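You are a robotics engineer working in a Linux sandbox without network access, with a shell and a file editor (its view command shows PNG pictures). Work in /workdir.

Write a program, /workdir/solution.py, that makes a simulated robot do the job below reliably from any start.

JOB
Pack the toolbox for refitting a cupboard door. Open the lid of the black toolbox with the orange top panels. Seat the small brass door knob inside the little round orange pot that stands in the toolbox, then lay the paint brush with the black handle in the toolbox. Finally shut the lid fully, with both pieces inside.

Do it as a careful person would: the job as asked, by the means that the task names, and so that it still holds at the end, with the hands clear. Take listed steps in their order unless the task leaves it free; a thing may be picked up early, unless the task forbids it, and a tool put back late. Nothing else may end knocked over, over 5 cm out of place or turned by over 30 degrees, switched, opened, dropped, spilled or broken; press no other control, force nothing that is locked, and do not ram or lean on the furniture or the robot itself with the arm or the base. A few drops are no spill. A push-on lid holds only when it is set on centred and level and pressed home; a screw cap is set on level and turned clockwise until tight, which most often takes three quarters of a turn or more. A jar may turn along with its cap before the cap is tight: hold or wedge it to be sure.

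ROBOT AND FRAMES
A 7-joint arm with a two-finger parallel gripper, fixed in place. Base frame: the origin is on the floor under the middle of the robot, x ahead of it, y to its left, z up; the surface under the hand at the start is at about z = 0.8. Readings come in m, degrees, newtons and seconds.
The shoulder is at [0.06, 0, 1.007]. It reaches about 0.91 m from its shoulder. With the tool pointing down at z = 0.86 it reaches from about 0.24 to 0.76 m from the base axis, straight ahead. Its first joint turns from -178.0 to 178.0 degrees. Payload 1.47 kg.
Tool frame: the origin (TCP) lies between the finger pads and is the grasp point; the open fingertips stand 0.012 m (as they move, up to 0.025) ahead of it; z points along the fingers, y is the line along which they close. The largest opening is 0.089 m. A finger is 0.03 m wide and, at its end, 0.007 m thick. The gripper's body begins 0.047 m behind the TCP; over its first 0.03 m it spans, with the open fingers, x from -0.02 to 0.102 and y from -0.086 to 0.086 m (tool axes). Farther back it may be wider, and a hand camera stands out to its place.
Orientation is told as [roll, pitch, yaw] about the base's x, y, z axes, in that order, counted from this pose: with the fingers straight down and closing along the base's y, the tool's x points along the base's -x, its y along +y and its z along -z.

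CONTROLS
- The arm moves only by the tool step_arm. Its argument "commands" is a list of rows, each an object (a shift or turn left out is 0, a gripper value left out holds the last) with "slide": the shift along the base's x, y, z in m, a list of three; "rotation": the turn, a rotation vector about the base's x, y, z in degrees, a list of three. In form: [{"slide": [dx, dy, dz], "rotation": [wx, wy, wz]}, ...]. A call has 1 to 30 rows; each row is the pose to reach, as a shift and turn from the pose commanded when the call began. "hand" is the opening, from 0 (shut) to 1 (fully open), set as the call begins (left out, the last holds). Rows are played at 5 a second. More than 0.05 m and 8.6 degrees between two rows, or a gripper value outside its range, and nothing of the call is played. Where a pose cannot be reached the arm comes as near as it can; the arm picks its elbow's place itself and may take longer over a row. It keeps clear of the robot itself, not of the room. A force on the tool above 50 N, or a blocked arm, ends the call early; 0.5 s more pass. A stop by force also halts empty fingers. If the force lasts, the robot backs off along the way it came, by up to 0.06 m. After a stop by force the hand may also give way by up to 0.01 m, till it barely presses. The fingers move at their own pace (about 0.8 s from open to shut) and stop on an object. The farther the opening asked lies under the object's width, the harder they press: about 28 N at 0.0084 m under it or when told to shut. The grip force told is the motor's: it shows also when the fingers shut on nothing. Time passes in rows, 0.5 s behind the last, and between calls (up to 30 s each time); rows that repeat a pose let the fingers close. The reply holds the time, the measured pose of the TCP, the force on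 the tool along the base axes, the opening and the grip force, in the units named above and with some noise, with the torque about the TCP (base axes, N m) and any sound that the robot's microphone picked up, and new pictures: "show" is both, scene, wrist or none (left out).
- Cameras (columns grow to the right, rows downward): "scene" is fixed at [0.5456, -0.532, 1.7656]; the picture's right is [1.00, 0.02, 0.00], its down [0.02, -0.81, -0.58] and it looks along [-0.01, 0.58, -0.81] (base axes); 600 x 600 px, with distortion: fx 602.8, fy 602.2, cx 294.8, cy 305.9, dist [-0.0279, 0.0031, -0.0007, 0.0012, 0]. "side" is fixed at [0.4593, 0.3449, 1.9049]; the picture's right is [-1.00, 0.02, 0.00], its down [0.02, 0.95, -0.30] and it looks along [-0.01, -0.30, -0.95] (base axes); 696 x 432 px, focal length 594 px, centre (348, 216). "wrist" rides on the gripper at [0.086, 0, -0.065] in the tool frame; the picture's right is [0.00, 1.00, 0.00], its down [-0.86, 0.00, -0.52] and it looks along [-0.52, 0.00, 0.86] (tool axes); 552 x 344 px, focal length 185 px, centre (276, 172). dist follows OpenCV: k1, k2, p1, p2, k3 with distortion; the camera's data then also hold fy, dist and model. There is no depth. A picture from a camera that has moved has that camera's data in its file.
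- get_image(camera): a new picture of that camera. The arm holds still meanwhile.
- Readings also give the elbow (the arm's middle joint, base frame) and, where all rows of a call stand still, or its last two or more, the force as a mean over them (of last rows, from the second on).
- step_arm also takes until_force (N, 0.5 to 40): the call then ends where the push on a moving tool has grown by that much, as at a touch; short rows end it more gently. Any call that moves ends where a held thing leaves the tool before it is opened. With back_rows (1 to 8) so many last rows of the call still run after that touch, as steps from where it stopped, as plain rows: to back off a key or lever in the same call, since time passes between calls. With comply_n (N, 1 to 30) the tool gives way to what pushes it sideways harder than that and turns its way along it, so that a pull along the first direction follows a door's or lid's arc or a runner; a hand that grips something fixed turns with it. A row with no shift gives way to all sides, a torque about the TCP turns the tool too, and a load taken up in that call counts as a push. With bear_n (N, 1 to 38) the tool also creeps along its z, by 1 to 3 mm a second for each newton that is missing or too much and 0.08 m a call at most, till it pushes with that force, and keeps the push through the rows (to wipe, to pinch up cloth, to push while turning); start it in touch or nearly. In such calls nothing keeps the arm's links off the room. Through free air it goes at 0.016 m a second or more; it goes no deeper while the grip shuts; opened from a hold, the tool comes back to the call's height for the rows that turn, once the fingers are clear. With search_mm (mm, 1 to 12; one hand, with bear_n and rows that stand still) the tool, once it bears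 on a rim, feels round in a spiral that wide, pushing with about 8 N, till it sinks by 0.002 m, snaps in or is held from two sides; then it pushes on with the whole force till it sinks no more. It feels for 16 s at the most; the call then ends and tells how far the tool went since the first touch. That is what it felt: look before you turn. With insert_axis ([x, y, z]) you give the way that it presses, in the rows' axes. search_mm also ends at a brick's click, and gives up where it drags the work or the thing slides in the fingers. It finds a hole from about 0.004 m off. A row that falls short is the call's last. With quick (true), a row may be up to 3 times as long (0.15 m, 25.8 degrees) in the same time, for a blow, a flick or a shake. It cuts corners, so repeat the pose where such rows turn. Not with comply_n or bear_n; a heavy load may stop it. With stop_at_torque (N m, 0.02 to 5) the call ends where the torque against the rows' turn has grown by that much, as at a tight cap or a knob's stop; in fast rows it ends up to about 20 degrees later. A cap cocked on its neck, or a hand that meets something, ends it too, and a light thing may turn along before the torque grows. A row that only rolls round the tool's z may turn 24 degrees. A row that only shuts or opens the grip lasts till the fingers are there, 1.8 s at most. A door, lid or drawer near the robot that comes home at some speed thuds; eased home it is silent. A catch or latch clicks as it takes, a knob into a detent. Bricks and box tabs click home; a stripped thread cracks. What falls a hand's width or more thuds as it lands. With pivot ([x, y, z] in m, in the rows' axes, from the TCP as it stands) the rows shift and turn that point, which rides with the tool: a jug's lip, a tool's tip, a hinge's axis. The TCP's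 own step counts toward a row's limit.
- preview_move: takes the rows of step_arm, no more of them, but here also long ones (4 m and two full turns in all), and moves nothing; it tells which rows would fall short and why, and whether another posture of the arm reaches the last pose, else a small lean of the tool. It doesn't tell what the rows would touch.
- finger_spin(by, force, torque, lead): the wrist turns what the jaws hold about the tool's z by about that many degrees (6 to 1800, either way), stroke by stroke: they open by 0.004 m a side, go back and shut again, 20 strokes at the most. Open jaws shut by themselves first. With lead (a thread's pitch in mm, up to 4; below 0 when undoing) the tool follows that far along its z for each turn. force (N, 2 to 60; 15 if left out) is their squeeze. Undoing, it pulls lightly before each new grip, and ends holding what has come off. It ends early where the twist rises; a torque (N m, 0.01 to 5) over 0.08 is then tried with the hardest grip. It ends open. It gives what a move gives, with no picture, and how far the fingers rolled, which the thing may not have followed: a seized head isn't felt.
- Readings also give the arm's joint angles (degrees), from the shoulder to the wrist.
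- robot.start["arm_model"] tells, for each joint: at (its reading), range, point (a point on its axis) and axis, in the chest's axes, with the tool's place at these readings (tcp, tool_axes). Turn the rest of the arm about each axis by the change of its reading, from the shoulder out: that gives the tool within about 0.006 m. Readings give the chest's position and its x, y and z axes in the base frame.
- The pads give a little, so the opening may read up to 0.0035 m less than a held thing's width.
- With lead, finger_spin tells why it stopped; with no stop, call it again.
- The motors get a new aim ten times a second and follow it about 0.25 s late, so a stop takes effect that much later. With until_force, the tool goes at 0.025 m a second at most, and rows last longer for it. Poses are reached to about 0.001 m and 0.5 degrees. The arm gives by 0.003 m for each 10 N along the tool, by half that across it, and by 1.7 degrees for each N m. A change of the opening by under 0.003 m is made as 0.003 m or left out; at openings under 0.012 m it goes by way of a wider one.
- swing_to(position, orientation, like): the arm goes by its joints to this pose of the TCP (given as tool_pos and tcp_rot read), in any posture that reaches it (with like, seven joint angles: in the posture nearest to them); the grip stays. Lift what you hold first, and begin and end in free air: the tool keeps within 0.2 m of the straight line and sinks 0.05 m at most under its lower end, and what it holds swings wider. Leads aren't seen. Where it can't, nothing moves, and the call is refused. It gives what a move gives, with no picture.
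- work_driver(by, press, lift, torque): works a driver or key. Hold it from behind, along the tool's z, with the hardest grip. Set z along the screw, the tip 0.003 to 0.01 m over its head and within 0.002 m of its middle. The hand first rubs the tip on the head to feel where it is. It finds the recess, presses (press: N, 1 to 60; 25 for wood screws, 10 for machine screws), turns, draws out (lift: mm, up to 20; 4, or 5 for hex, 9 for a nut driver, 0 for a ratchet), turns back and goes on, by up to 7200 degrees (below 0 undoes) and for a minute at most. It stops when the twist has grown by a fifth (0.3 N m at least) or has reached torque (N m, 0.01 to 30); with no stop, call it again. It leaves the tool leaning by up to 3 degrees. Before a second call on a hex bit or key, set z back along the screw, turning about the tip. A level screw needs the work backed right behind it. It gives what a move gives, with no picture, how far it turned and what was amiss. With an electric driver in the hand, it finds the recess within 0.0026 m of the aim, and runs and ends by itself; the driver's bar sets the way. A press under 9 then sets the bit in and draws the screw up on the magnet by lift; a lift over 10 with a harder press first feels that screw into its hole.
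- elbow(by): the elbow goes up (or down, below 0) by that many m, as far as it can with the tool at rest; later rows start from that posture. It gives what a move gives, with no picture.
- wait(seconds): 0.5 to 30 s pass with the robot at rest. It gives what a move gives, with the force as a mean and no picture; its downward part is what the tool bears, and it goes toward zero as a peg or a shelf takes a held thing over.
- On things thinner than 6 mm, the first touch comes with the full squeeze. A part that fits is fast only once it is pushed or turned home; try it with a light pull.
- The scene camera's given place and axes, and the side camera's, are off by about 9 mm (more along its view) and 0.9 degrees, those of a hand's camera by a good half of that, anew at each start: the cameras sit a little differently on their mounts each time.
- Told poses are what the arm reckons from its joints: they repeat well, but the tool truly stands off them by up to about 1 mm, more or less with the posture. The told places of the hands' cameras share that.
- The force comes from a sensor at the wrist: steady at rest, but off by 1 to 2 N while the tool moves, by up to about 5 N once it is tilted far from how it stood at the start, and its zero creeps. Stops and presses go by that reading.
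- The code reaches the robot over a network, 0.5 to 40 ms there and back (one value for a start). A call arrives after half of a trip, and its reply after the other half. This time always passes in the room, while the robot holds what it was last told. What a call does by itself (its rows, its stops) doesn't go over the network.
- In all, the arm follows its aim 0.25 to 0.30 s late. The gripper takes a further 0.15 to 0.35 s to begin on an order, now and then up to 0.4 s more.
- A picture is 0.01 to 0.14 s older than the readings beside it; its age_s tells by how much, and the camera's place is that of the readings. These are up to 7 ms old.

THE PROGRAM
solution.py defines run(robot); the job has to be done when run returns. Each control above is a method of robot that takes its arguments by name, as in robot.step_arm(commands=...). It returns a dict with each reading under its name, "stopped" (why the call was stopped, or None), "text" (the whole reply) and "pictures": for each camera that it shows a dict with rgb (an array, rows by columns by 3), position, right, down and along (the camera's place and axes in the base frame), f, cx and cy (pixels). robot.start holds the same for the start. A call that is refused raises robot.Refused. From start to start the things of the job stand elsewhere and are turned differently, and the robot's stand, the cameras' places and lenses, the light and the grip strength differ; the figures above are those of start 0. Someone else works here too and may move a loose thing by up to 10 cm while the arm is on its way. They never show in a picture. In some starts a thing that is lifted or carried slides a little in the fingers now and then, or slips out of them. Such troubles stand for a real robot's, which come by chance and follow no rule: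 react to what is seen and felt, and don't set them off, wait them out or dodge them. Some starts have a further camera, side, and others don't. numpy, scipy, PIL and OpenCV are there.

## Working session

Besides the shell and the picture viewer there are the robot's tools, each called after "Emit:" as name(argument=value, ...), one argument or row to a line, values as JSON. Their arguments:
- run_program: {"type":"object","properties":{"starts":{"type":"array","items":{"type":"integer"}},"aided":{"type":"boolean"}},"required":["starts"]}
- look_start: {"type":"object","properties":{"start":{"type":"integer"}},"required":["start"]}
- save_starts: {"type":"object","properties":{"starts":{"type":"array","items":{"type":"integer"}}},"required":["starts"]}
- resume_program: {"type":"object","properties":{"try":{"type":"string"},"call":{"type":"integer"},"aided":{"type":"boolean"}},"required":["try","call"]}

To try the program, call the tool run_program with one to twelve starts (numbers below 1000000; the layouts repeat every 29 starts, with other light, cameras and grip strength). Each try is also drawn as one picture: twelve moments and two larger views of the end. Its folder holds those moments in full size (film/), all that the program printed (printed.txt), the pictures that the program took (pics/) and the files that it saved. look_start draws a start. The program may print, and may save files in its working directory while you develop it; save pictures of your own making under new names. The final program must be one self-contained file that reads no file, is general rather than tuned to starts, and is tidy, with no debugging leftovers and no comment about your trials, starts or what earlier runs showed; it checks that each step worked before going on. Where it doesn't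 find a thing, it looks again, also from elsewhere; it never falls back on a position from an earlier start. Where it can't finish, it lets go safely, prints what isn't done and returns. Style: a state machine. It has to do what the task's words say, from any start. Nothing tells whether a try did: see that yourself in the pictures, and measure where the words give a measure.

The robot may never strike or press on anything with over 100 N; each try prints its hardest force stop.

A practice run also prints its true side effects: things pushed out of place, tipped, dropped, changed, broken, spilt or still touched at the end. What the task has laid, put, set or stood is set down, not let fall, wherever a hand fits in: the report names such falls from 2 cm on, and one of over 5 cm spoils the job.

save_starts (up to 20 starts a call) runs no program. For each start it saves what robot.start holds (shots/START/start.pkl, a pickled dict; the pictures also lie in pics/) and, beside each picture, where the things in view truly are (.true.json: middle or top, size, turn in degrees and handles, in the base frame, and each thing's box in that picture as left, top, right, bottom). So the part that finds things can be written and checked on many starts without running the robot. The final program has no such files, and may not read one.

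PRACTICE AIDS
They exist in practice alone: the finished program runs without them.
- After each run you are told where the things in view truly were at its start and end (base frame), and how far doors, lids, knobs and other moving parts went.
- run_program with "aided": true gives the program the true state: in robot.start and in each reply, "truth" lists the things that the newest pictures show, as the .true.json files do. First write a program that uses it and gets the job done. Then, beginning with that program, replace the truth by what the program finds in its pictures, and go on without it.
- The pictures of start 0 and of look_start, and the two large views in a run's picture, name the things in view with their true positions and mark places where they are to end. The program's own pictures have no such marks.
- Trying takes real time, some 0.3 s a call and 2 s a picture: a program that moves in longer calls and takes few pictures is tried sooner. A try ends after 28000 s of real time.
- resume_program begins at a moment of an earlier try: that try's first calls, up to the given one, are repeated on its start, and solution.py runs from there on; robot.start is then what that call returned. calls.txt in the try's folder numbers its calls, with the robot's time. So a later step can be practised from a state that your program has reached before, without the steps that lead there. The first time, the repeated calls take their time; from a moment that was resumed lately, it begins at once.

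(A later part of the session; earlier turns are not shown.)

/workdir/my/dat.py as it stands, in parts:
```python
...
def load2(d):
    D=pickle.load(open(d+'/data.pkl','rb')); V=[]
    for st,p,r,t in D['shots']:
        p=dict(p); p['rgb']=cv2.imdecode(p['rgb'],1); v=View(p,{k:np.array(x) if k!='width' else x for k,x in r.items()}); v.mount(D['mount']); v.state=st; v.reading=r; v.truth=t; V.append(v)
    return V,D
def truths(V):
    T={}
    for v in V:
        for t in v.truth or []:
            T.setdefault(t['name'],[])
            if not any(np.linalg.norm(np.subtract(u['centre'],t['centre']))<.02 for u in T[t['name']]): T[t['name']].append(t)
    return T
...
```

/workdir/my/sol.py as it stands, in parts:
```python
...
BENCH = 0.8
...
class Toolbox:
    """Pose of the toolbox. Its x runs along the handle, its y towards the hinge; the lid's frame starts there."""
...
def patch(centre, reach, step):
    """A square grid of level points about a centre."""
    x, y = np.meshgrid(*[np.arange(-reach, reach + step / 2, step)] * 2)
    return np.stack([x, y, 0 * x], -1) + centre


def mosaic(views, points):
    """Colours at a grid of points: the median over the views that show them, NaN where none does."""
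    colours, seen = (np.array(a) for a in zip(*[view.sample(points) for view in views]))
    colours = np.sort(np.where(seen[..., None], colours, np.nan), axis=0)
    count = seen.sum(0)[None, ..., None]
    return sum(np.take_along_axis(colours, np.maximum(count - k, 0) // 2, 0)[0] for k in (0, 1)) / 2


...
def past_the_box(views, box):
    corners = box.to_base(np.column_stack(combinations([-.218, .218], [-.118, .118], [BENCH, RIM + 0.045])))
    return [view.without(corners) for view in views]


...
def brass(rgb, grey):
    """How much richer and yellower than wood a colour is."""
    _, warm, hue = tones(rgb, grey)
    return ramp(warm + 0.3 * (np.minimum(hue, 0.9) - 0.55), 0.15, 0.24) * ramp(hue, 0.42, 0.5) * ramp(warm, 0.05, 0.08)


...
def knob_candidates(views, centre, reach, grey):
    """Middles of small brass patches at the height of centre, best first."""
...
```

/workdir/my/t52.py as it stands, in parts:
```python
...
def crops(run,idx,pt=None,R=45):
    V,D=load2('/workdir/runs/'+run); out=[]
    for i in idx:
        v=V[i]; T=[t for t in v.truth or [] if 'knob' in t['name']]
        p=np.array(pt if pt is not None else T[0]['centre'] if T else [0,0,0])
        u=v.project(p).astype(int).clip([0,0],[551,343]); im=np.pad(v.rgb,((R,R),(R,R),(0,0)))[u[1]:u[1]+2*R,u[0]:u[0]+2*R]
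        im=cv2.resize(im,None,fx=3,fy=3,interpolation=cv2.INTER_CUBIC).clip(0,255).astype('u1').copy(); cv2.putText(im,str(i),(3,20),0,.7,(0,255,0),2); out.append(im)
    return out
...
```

```bash
cd /workdir/my; cat src/e_room.py src/c_arm.py src/x_dev.py; sed -n 1,32p src_v3/f_things.py
```

```text
# ---------------------------------------------------------------- mapping the things on the bench

def texture(view):
    """Fine detail of a picture at even contrast, with a fourth channel that counts it as seen."""
    red, green, blue = np.moveaxis(np.log(view.rgb + 25), -1, 0)
    channels = np.dstack([(red + green + blue) / 3, 2 * (red - blue), 2 * (green - red)])
    detail = cv2.GaussianBlur(channels, (0, 0), 0.9) - cv2.GaussianBlur(channels, (0, 0), 2.5)
    detail /= np.sqrt(cv2.GaussianBlur((detail ** 2).sum(-1), (0, 0), 3) + 0.015 ** 2)[..., None]
    return np.dstack([detail, np.ones_like(red)]) * cv2.erode(view.visible, np.ones((5, 5), "u1"))[..., None]


def agreement(views, levels):
    """Plane sweep: how well the views agree on the detail in each grid cell, at each height."""
    textures, step, colour = [texture(view) for view in views], CELL / 2, np.array([[1.0, 1, 1, 0]])
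    size, scores = (2 * GRID.shape[1], 2 * GRID.shape[0]), []
    for z in levels:
        total, squares = np.zeros(size[::-1] + (4,), "f4"), np.zeros(size[::-1], "f4")
        for view, detail in zip(views, textures):
            lens = np.array([[view.focal, 0, view.middle[0]], [0, view.focal, view.middle[1]], [0, 0, 1]])
            corner = GRID[0, 0] + [-step / 2, -step / 2, z - BENCH] - view.place
            warp = lens @ view.axes.T @ np.column_stack([[step, 0, 0], [0, step, 0], corner])
            flat = cv2.warpPerspective(detail, warp, size, flags=cv2.WARP_INVERSE_MAP | cv2.INTER_LINEAR)
            total += flat
            squares += cv2.transform(flat * flat, colour)
        pairs = cv2.GaussianBlur(total[..., 3] * (total[..., 3] - 1) + 4, (0, 0), 1.5)
        score = cv2.GaussianBlur(cv2.transform(total * total, colour) - squares, (0, 0), 1.5) / pairs
        scores.append(cv2.resize(score, None, fx=0.5, fy=0.5, interpolation=cv2.INTER_AREA))
    return np.array(scores)


def ramp(values, low, high):
    return np.clip((values - low) / (high - low), 0, 1)


def tones(rgb, grey):
    """Brightness, warmth and hue (0 red, 1 yellow) of colours, measured against the lid's dark grey."""
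    red, green, blue = np.moveaxis(np.nan_to_num(rgb) / grey, -1, 0)
    total = red + green + blue
    return total / 3, (red - blue) / (total + 0.7), (green - blue) / np.maximum(red - blue, 0.02)


def disc(radius, step):
    return (np.linalg.norm(patch(0, np.ceil(radius / step) * step, step), axis=-1) <= radius).astype("f4")


def disc_contrast(image, radius, rim, step):
    """Mean of an image over a disc about each pixel, and its mean over the ring around that."""
    outer = disc(radius + rim, step)
    inner = disc(radius, step)
    inner = np.pad(inner, (len(outer) - len(inner)) // 2)
    return [cv2.filter2D(image.astype("f4"), -1, k / k.sum()) for k in (inner, outer - inner)]


def past_the_box(views, box):
    corners = box.to_base(np.column_stack(combinations([-.218, .218], [-.118, .118], [BENCH, RIM + 0.045])))
    return [view.without(corners) for view in views]


def into_the_box(views, box):
    mouth = box.to_base(np.column_stack(combinations(np.linspace(-0.2, 0.2, 21), np.linspace(-0.1, 0.1, 11), [RIM])))
    return [view.masked(mouth, True) for view in views]


def past_the_robot(views):
    column = SHOULDER + rings((0.11, -0.3), (0.11, 0.1))
    stand = np.column_stack(combinations([-0.16, 0.18], [-0.15, 0.24], [0.3, 0.75]))
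    return [view.without(column).without(stand) for view in views]


def whole_boards(tall):
    """A tall dark board shows only in patches: joins these, and squares off and enlarges the long ones."""
    tall = ndimage.binary_closing(tall, disc(0.09, CELL)).astype("u1")
    for outline in cv2.findContours(tall, cv2.RETR_EXTERNAL, cv2.CHAIN_APPROX_SIMPLE)[0]:
        middle, size, angle = cv2.minAreaRect(outline)
        if max(size) * CELL > 0.15:
            size = size + np.where(np.equal(size, max(size)), 0.16, 0.05) / CELL
            cv2.fillConvexPoly(tall, np.rint(cv2.boxPoints((middle, tuple(size), angle))).astype("i4"), 1)
    return tall


def map_heights(views, box, knob, grey):
    """Heights of the things around the toolbox, from the plane sweep and from the dark mouths of open tubs."""
    levels = np.arange(BENCH - 3 * CELL, TALLEST + 3 * CELL, CELL)
    scores = agreement(past_the_robot(views), levels)
    peaks = (scores > 0.15) & (scores > 0.8 * scores.max(0))
    labels, count = ndimage.label(peaks)
    mass = ndimage.sum(scores - 0.15, labels, np.arange(count + 1))
    found = (peaks & (mass[labels] > 2.0)).any(0) & (scores.argmax(0) < len(levels) - 2)
    heights = np.where(found, levels[scores.argmax(0)], BENCH).clip(BENCH)
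    tops = GRID + (heights - BENCH)[..., None] * UP
    heights[sum(view.sample(tops)[1].astype(int) for view in past_the_box(views, box)) < 2] = BENCH
    from_knob = np.ones_like(heights) if knob is None else distance_map(knob.place)
    heights[from_knob < 0.028] = BENCH
    labels, _ = ndimage.label(ndimage.binary_dilation(heights > LOW_THINGS))
    speck = np.bincount(labels.ravel())[labels] < np.where(from_knob < 0.07, 90, 28)
    heights[speck & (heights > LOW_THINGS)] = BENCH
    heights = np.maximum(heights, BENCH + 0.2 * whole_boards(heights > BENCH + 0.17))

    brightness = tones(mosaic(views, GRID + 0.085 * UP), grey)[0]
    inside, around = disc_contrast((brightness > 0.05) & (brightness < 0.4), 0.07, 0.03, CELL)
    score = inside - around
    if score.max() > 0.5:
        heights[distance_map(GRID.reshape(-1, 3)[score.argmax()]) < 0.08] = BENCH + 0.088
    heights[(box.footprint_distance(GRID) < 0.012) | (GRID_RADIUS < 0.15)] = BENCH
    seen = sum(view.sample(GRID + 0.1 * UP)[1].astype(int) for view in views)
    return np.where((seen < 2) & (GRID_RADIUS > 0.24), TALLEST, heights)


class Bench:
    """Plan of the bench top: how far each grid cell lies inside its edge, where it is bare, and where things lie."""

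    def __init__(self, views, box, things, heights, grey):
        views, from_box = past_the_box(views, box), box.footprint_distance(GRID)
        from_things = distance_map(np.vstack([box.centre] + [thing.points() for thing in things]))
        dark, seen = 0, 0
        for view in views:
            colours, visible = view.sample(GRID)
            brightness, warm, _ = tones(colours, grey)
            dark = dark + (visible & (brightness < 1.8) & (np.abs(warm) < 0.03))
            seen = seen + visible
        flat = heights < BENCH + 0.02
        self.bare = (seen >= 2) & (dark > 0.6 * seen) & flat
        labels, _ = ndimage.label(ndimage.binary_opening(self.bare & (dark > 0.75 * seen), disc(0.02, CELL)))
        beside = labels[(np.minimum(from_box, from_things) < 0.08) & (GRID_RADIUS > 0.25) & (labels > 0)]
        top = np.isin(labels, beside) & (GRID_RADIUS > 0.25) | (from_box < -0.08) | (from_things < 0.02)
        area = np.zeros(top.shape, "u1")
        cv2.fillConvexPoly(area, cv2.convexHull(np.argwhere(top)[:, ::-1].astype("i4")), 1)
        self.depth = ndimage.distance_transform_edt(area) * CELL

        brightness, warm, _ = tones(mosaic(views, GRID + 0.004 * UP), grey)
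        white = (brightness > 2) & (warm - 0.02 * brightness < np.where(self.depth > 0.024, -0.01, -0.04))
        self.cords = (brightness < 0.7 * ndimage.median_filter(brightness, 7)) & (from_box > 0.03)
        paper = ndimage.binary_opening(white, np.ones((2, 2)))
        coloured = (warm > 0.07) & ndimage.binary_dilation(area, disc(0.016, CELL))
        tall = ndimage.binary_fill_holes(ndimage.binary_closing(heights > LOW_THINGS))
        stand = (GRID_RADIUS < 0.14) | (np.linalg.norm(GRID[..., :2] - POLE, axis=-1) < 0.06)
        self.busy = (paper | coloured | ndimage.binary_opening(tall, np.ones((4, 4))) | stand) & (from_box > 0)

    def clearance(self, things):
        """Distance of each grid cell from whatever stands or lies on the bench, the toolbox aside."""
        return distance_map(np.vstack([SHOULDER] + [thing.points() for thing in things]), self.busy) - CELL / 2


# ---------------------------------------------------------------- pictures

class View:
    """A picture from the hand camera, with the camera's pose corrected by its measured mounting error."""

    def __init__(self, picture, reading):
        self.rgb = np.asarray(picture["rgb"]).astype("f4")
        self.told_place = np.array(picture["position"], float)
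        u, _, v = np.linalg.svd(np.column_stack([picture[k] for k in ("right", "down", "along")]))
        self.told_axes = u @ v
        self.focal = picture["f"]
        self.middle = np.array([picture["cx"], picture["cy"]], float) - 0.5
        self.mount(np.zeros(6))
        self.visible = self.past_the_hand(reading)

    def mount(self, error):
        self.place = self.told_place + self.told_axes @ error[:3]
        self.axes = self.told_axes @ Rotation.from_rotvec(error[3:]).as_matrix()

    def project(self, points):
        local = (points - self.place) @ self.axes
        return self.middle + self.focal * local[..., :2] / np.maximum(local[..., 2:], 1e-3)

    def past_the_hand(self, reading):
        """Mask of the pixels that the gripper does not cover."""
        opening, axes = max(reading["width"], 0), tool_axes(reading)
        tip, (out, back) = fingertip(opening), knuckle(opening)
        mask = np.ones(self.rgb.shape[:2], "u1")
        finger = [(x, opening / 2 + y, tip - z) for x, y, z in zip(*combinations([-.016, .016], [0, .012], [0, .04]))]
        link = [(x, y, z) for x in (-.012, .012) for y, z in ((opening / 2, tip - .035), (out + .002, back + .004),
                                                               (opening / 2 + .02, tip - .035), (out, -.08), (0, -.05))]
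        palm = list(zip(*combinations([-.02, .03], [-.052, .052], [-.046, -.08])))
        for part in (finger, link, palm):
            for side in (1, -1):
                pixels = self.project(reading["tool_pos"] + (np.array(part) * [1, side, 1]) @ axes.T)
                cv2.fillConvexPoly(mask, cv2.convexHull(pixels.clip(-3000, 3000).astype("i4")), 0)
        return cv2.erode(mask, np.ones((15, 15), "u1"))

    def masked(self, corners, inside):
        """A copy of the view that shows only what is inside, or else outside, the convex outline of these points."""
        view, depth = copy.copy(self), (corners - self.place) @ self.axes[:, 2]
        covered = np.zeros_like(self.visible)
        if (depth > 0.02).sum() > 2:
            outline = self.project(corners[depth > 0.02]).clip(-3000, 3000).astype("i4")
            cv2.fillConvexPoly(covered, cv2.convexHull(outline), 1)
        view.visible = self.visible * (covered == inside)
        return view

    def without(self, corners):
        return self.masked(corners, False)

    def sample(self, points, image=None):
        """Values of the picture at a 2-D array of points in the room, and which of them are in view."""
        pixels = self.project(points).astype("f4")
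        values = cv2.remap(self.rgb if image is None else image, pixels, None, cv2.INTER_LINEAR,
                           borderMode=cv2.BORDER_REPLICATE)
        return values, cv2.remap(self.visible, pixels, None, cv2.INTER_NEAREST) > 0


# ---------------------------------------------------------------- driving the arm

HAND_DOWN = np.diag([-1.0, 1.0, -1.0])


def tool_axes(reading):
    return Rotation.from_euler("xyz", reading["tcp_rot"], degrees=True).as_matrix() @ HAND_DOWN


class Arm:
    """The robot's controls in terms of absolute poses."""

    def __init__(self, robot, room):
        self.robot, self.room = robot, room
        self.mount_error = np.zeros(6)
        self.load = None
        self.note(robot.start)

    def note(self, reading, aim=None):
        """Takes in a reply. The next rows count from the aim if the tool got there, else from where it is."""
        self.reading = reading
        self.q = rad(reading["joint angles"])
        self.opening = max(reading["width"], 0.0)
        self.tcp = np.array(reading["tool_pos"], float)
        self.stopped = reading.get("stopped")
        self.blocked = "blocked" in (self.stopped or "")
        if self.blocked:
            self.room.doubt = min(self.room.doubt + 0.02, 0.04)
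        arrived = aim is not None and not self.stopped and np.linalg.norm(aim[0] - self.tcp) < 0.01
        self.place, self.axes = aim if arrived else (self.tcp, tool_axes(reading))
        return arrived

    def follow(self, poses, step=0.03, angle=7.0, **options):
        """Moves the tool straight from pose to pose; tells whether it arrived."""
        rows, (place, axes) = [], (self.place, self.axes)
        for goal, goal_axes in poses:
            spin = Rotation.from_matrix(goal_axes @ axes.T).as_rotvec()
            count = int(max(np.linalg.norm(goal - place) / step, np.linalg.norm(spin) / rad(angle)) + 0.999) or 1
            rows += [(place + t * (goal - place), turn(spin, t) @ axes) for t in np.arange(1, count + 1) / count]
            place, axes = goal, goal_axes
        for first in range(0, len(rows), 30):
            part = rows[first:first + 30]
            commands = [{"slide": (p - self.place).tolist(),
                         "rotation": Rotation.from_matrix(a @ self.axes.T).as_rotvec(degrees=True).tolist()}
                        for p, a in part]
            if not self.note(self.robot.step_arm(commands=commands, **options), part[-1]):
                return False
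        return True

    def move(self, place, axes=None, **options):
        return self.follow([(np.asarray(place, float), self.axes if axes is None else axes)], **options)

    def withdraw(self, place, step):
        """Moves straight to a place; where a link is blocked, the elbow is moved aside. Tells whether it got there."""
        for nudge in (0.03, -0.06, 0.0):
            if self.move(place, step=step) or np.linalg.norm(self.tcp - place) < 0.012:
                return True
            if self.blocked and nudge:
                self.note(self.robot.elbow(by=nudge))
        return False

    def set_opening(self, opening):
        reading = self.robot.step_arm(commands=[{}], hand=float(np.clip(opening / FULL_OPENING, 0, 1)))
        self.note(reading, (self.place, self.axes))
        return self.opening

    def holds(self, width):
        """Whether something is still between the fingers; after a stop they are given time to shut."""
        return (self.robot.wait(seconds=0.8)["width"] if self.stopped else self.opening) > width / 2

    def swing(self, goal):
        """One short move in joint space; where the robot refuses it, the tool is led along the same curve."""
        _, _, place, axes = forward(goal)
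        orientation = Rotation.from_matrix(axes @ HAND_DOWN).as_euler("xyz", degrees=True)
        try:
            reading = self.robot.swing_to(position=place.tolist(), orientation=orientation.tolist(),
                                          like=np.degrees(goal).tolist())
            self.note(reading, (place, axes))
        except self.robot.Refused:
            self.follow(zip(*forward(np.linspace(self.q, goal, 9)[1:])[2:]), step=0.045)
        if self.stopped:
            raise Setback("the arm was stopped on its way: %s" % self.stopped)

    def off_posture(self, q):
        centres, _ = ball_centres(np.array([q, self.q]), hand_balls(self.opening))
        return np.linalg.norm(centres[0] - centres[1], axis=1).max()

    def travel(self, goal):
        """Takes the arm to a posture along a clear route."""
        for _ in range(4):
            routes = (route(self.room, self.q, goal, self.opening, self.load, gap) for gap in (0.025, 0.012, 0.004))
            waypoints = next(filter(None, routes), None)
            if waypoints is None:
                raise Setback("no clear route for the arm")
            legs, last = [], self.q
            for point in waypoints:
                count = int(np.max(np.abs(point - last) / rad([45, 35, 45, 45, 60, 50, 100]))) + 1
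                legs += list(np.linspace(last, point, count + 1)[1:])
                last = point
            for leg in legs:
                self.swing(leg)
                if self.off_posture(leg) > 0.07:
                    break
            else:
                return
        raise Setback("the arm did not take the planned posture")

    def photo(self):
        """A picture from the hand camera, with the gripper and what it holds masked out."""
        view = View(self.robot.get_image(camera="wrist")["pictures"]["wrist"], self.reading)
        view.mount(self.mount_error)
        if self.load is None:
            return view
        ball = rings((0.5, -0.9), (1, 0), (0.5, 0.9))
        return view.without(self.tcp + np.vstack([row[:3] + row[3] * ball for row in self.load]) @ self.axes.T)

    def look(self, target, distance, headings=range(0, 360, 30), surface=np.eye(3)):
        """Takes a picture of a point from about that distance, with open fingers.

        surface holds the axes of the face to look down on; the headings, in degrees, count from its x.
        """
        heading, pitch, roll, scale = combinations(rad(headings), rad([-30, -15, 0, 15, 30, 45]), rad([0, -20, 20]), [1, 1.3])
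        sight = surface @ hand_frame(heading, pitch, roll)
        axes = sight @ turn([0, 1, 0], CAMERA_LEAN - rad(15))
        camera = target - distance * scale[:, None] * sight[..., 2]
        cost = 3 * (1 + sight[..., 2] @ surface[:, 2]) + scale
        rays = np.linspace(0.1, 1, 25)[:, None, None] * (camera - target)
        cost += 3 * ((self.room.box.distances(target + rays)[0] < 0.02) & (rays @ surface[:, 2] > 0.05)).any(0)
        stations = [(camera - apply(axes, CAMERA_PLACE), axes, {"opening": FULL_OPENING, "load": self.load})]
        found = motions(self.room, stations, cost, self.q, enough=0.05, swivels=(0,))
        if not found:
            raise Setback("no pose to look from")
        self.travel(found[0][1][0])
        if self.load is None and self.opening < FULL_OPENING - 0.005:
            self.set_opening(FULL_OPENING)
        return self.photo()


import pickle, faulthandler, time, traceback
HOME=[]; J=[]; LOG=[]; SHOTS=[]; TRUTH=[]; NOW=['']
np.set_printoptions(precision=3,suppress=True,linewidth=200)
def log(*a):
    if a[0]=='STATE':
        NOW[0]=a[1]
        if a[1]=='choose':
            if not HOME: HOME.append(J[0].box.pose())
            return
    s=' '.join(str(x) for x in a); LOG.append(s); open('log.txt','a').write(s+'\n')
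class Spy:
    def __init__(s,r): s.r=r; s.start=r.start; s.Refused=r.Refused; s.n=0; s.last=r.start
    def __getattr__(s,name):
        f=getattr(s.r,name)
        def g(**k):
            s.n+=1
            try: o=f(**k)
            except s.r.Refused as e: log('  #%d %s REFUSED %s'%(s.n,name,str(e)[:150])); raise
            if name=='get_image':
                p=dict(o['pictures']['wrist']); p['rgb']=cv2.imencode('.png',np.asarray(p['rgb']))[1]
                SHOTS.append((NOW[0],p,{x:s.last[x] for x in ('tool_pos','tcp_rot','width','joint angles')},o.get('truth'))); log('  #%d photo %d'%(s.n,len(SHOTS)-1))
            else:
                s.last=o; heard=[l for l in o['text'].split('\n') if 'heard' in l]
                if name!='swing_to' or o['stopped'] or heard:
                    log('  #%d t%.0f %s'%(s.n,o['t'],name),len(k.get('commands',[])),{a:round(b,3) for a,b in k.items() if isinstance(b,(int,float))},np.array(o['tool_pos']),'w%.4f'%o['width'],'F',np.round(o['wrist_force'],1),o['stopped'] or '',*heard)
            return o
        return g
_run=run
def run(robot):
    faulthandler.dump_traceback_later(2400,exit=True); t0=time.time(); spy=Spy(robot); J.clear(); HOME.clear(); SHOTS.clear()
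    init=Job.__init__
    def keep(self,r): J.append(self); init(self,r)
    Job.__init__=keep
    try: _run(spy)
    except Exception: print(traceback.format_exc()[-700:])
    Job.__init__=init
    j=J[0]
    pickle.dump(dict(shots=SHOTS,mount=j.arm.mount_error,box=None if j.box is None else j.box.pose(),home=HOME[0] if HOME else None,heights=j.room.heights,grey=j.grey,bench=None if j.bench is None else j.bench.__dict__),open('data.pkl','wb'))
    print('%.0f s real, %.0f sim'%(time.time()-t0,spy.last['t']))
    faulthandler.cancel_dump_traceback_later()


# ---------------------------------------------------------------- finding the knob, the brush and the pot

def brass(rgb, grey):
    brightness, warm, hue = tones(rgb, grey)
    return ramp(warm, 0.03, 0.07) * ramp(hue, 0.52, 0.62) * (hue < 1.15) * (brightness > 0.6)


def orange(rgb, grey):
    brightness, warm, hue = tones(rgb, grey)
    return ramp(warm, 0.07, 0.14) * ramp(hue, 0.5, 0.42)


def knob_candidates(views, centre, reach, grey):
    """Middles of small round brass patches at the height of centre, best first."""
    step = 0.003
    points = patch(centre, reach, step)
    colours = mosaic(views, points)
    brightness, warm, _ = tones(colours, grey)
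    image = np.where(np.isnan(colours[..., 0]), 0.2, brass(colours, grey))
    rich = image * ramp(warm + 0.04 * ramp(brightness, 2.5, 3.2), 0.09, 0.13)
    rich = np.maximum(rich, 0.85 * cv2.morphologyEx(rich, cv2.MORPH_CLOSE, disc(0.01, step).astype("u1")))
    score = disc_contrast(rich, 0.015, 0.01, step)[0] - 2.5 * disc_contrast(image, 0.027, 0.02, step)[1]
    peaks = (score == ndimage.maximum_filter(score, 21)) & (score > 0.4)
    return points[peaks][np.argsort(-score[peaks])]


KNOB_HEAD, KNOB_WIDTH = 0.029, 0.032
KNOB = rings((0.015, 0.0), (0.015, 0.003), (0.006, 0.004), (0.006, 0.017), (0.016, 0.025), (0.016, 0.032), (0.008, 0.035))
POT_RADIUS, POT_HEIGHT = 0.033, 0.044
POT = rings((0.0315, 0.0), (0.0335, POT_HEIGHT))
```

```bash
cd /workdir/my; cat dat.py t52.py t57.py | head -120; cat > t59.py <<'E'
from dat import *
import sol
ims=[]
for n in ['016_start71','017_start103','017_start109']:
    V,D=load2('/workdir/runs/'+n); T=truths(V[:21])
    views=[v for v in V if v.state=='survey'][:19]; box=Toolbox(*(D['box'] if D.get('home') is None else D['home']))
    A=past_the_box(views,box)
    K=knob_candidates(A,np.array([.3,0,BENCH+.026]),.9,D['grey'])
    row=[]
    for k in K[:3]:
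        c=mosaic(A,patch(k,0.09,0.0015)); row.append(np.nan_to_num(c)); row.append(np.repeat(255*brass(c,D['grey'])[...,None],3,-1))
        print(n,k,min(T,key=lambda t:np.linalg.norm((T[t][0]['centre']-k)[:2])))
    while len(row)<6: row.append(0*row[0])
    ims.append(np.hstack(row))
cv2.imwrite('v.png',cv2.resize(np.vstack(ims)[...,::-1].clip(0,255).astype('u1'),None,fx=1.5,fy=1.5))
E
python t59.py
```

```text
import pickle,glob,time,sys
from sol import *
np.set_printoptions(precision=4,suppress=True,linewidth=170)
def load(d):
    V,T=pickle.load(open(d+'/data.pkl','rb')); return [View(p,{k:np.array(v) if k!='width' else v for k,v in r.items()}) for p,r in V],T
DIRS=sorted(glob.glob('/workdir/runs/015_*'))
def save(ims,cols,name='v.png'):
    H=max(i.shape[0] for i in ims);W=max(i.shape[1] for i in ims)
    ims=[np.pad(np.nan_to_num(i).clip(0,255).astype('u1'),((0,H-i.shape[0]+2),(0,W-i.shape[1]+2),(0,0))) for i in ims]
    while len(ims)%cols: ims.append(ims[0]*0)
    cv2.imwrite('/workdir/my/'+name,np.vstack([np.hstack(ims[i:i+cols]) for i in range(0,len(ims),cols)])[...,::-1])
def load2(d):
    D=pickle.load(open(d+'/data.pkl','rb')); V=[]
    for st,p,r,t in D['shots']:
        p=dict(p); p['rgb']=cv2.imdecode(p['rgb'],1); v=View(p,{k:np.array(x) if k!='width' else x for k,x in r.items()}); v.mount(D['mount']); v.state=st; v.reading=r; v.truth=t; V.append(v)
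    return V,D
def truths(V):
    T={}
    for v in V:
        for t in v.truth or []:
            T.setdefault(t['name'],[])
            if not any(np.linalg.norm(np.subtract(u['centre'],t['centre']))<.02 for u in T[t['name']]): T[t['name']].append(t)
    return T
def runs(n): return sorted(glob.glob('/workdir/runs/%03d_*'%n))
from dat import *
def crops(run,idx,pt=None,R=45):
    V,D=load2('/workdir/runs/'+run); out=[]
    for i in idx:
        v=V[i]; T=[t for t in v.truth or [] if 'knob' in t['name']]
        p=np.array(pt if pt is not None else T[0]['centre'] if T else [0,0,0])
        u=v.project(p).astype(int).clip([0,0],[551,343]); im=np.pad(v.rgb,((R,R),(R,R),(0,0)))[u[1]:u[1]+2*R,u[0]:u[0]+2*R]
        im=cv2.resize(im,None,fx=3,fy=3,interpolation=cv2.INTER_CUBIC).clip(0,255).astype('u1').copy(); cv2.putText(im,str(i),(3,20),0,.7,(0,255,0),2); out.append(im)
    return out
if __name__=='__main__':
    save(crops('024_start45',[29,30,31,32,33,34])+crops('024_start45',[40,41],[.509,-.113,.82])+crops('024_start93',[40,41,45,46],[.692,-.145,.82])+crops('024_start93',[35,36,37,38,39,40],[.795,-.579,.815]),6)
from dat import *
from multiprocessing import Pool
S=pickle.load(open('/tmp/set.pkl','rb'))
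def one(n):
    s=S[n]; v=copy.copy(s['view']); v.rgb=v.rgb.astype('f4'); box=Toolbox(*s['box'])
    d=v.axes@unit([0,np.tan(rad(0)),1]); d=unit(v.axes[:,2]+.0*v.axes[:,1]); c=v.place+d*(v.place[2]-.82)/-d[2]
    if d[2]>-.5: return None
    k=s['knob']; p=np.array(k['centre']); vis=v.sample(p[None,None])[1][0,0] and np.linalg.norm((p-c)[:2])<.19 and p[2]<.825 and box.footprint_distance(p)>0
    t=time.time(); f=find_knob(v,c,.2,box,s['grey']); t=time.time()-t
    e=None if f is None else np.linalg.norm((f.place-p)[:2])
    kind='miss' if f is None and vis else 'none' if f is None else 'false' if e>.03 else 'pose' if (e>.007 or f.upright!=(k['tilt']<20)) and p[2]<.825 else 'ok'
    return kind,n,s['run'],s['i'],e and round(e,4),k['tilt'],(p if f is None else f.place+.02*UP),t
with Pool(2) as P: R=[r for r in P.map(one,range(len(S))) if r]
print(Counter(r[0] for r in R),'time',np.mean([r[-1] for r in R]).round(2),'err',np.percentile([r[4] for r in R if r[0]=='ok'],[50,90]))
ims=[]
for r in R:
    if r[0] in('miss','false','pose'):
        v=S[r[1]]['view']; v.rgb=v.rgb.astype('f4'); im=np.nan_to_num(mosaic([v],patch(r[6],.05,.0008))).clip(0,255).astype('u1').copy(); cv2.putText(im,'%s %d'%(r[0],r[1]),(2,12),0,.45,(0,255,0),1)
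        if r[0]=='pose': cv2.putText(im,'%.0f'%(r[4]*1000),(2,120),0,.45,(0,255,0),1)
        ims.append(im)
if ims: save(ims,11)
016_start71 [ 0.957 -0.624  0.826] ultrasonic bath start button
016_start71 [ 0.837 -0.189  0.826] cupboard knob
016_start71 [ 0.897 -0.702  0.826] ultrasonic bath start button
017_start103 [ 0.813 -0.684  0.826] ultrasonic bath
017_start103 [ 0.885 -0.213  0.826] cupboard knob
017_start103 [ 0.834 -0.855  0.826] ultrasonic bath plug
017_start109 [ 0.849 -0.657  0.826] ultrasonic bath
017_start109 [ 0.939 -0.117  0.826] cupboard knob
017_start109 [ 0.786 -0.732  0.826] ultrasonic bath plug
```

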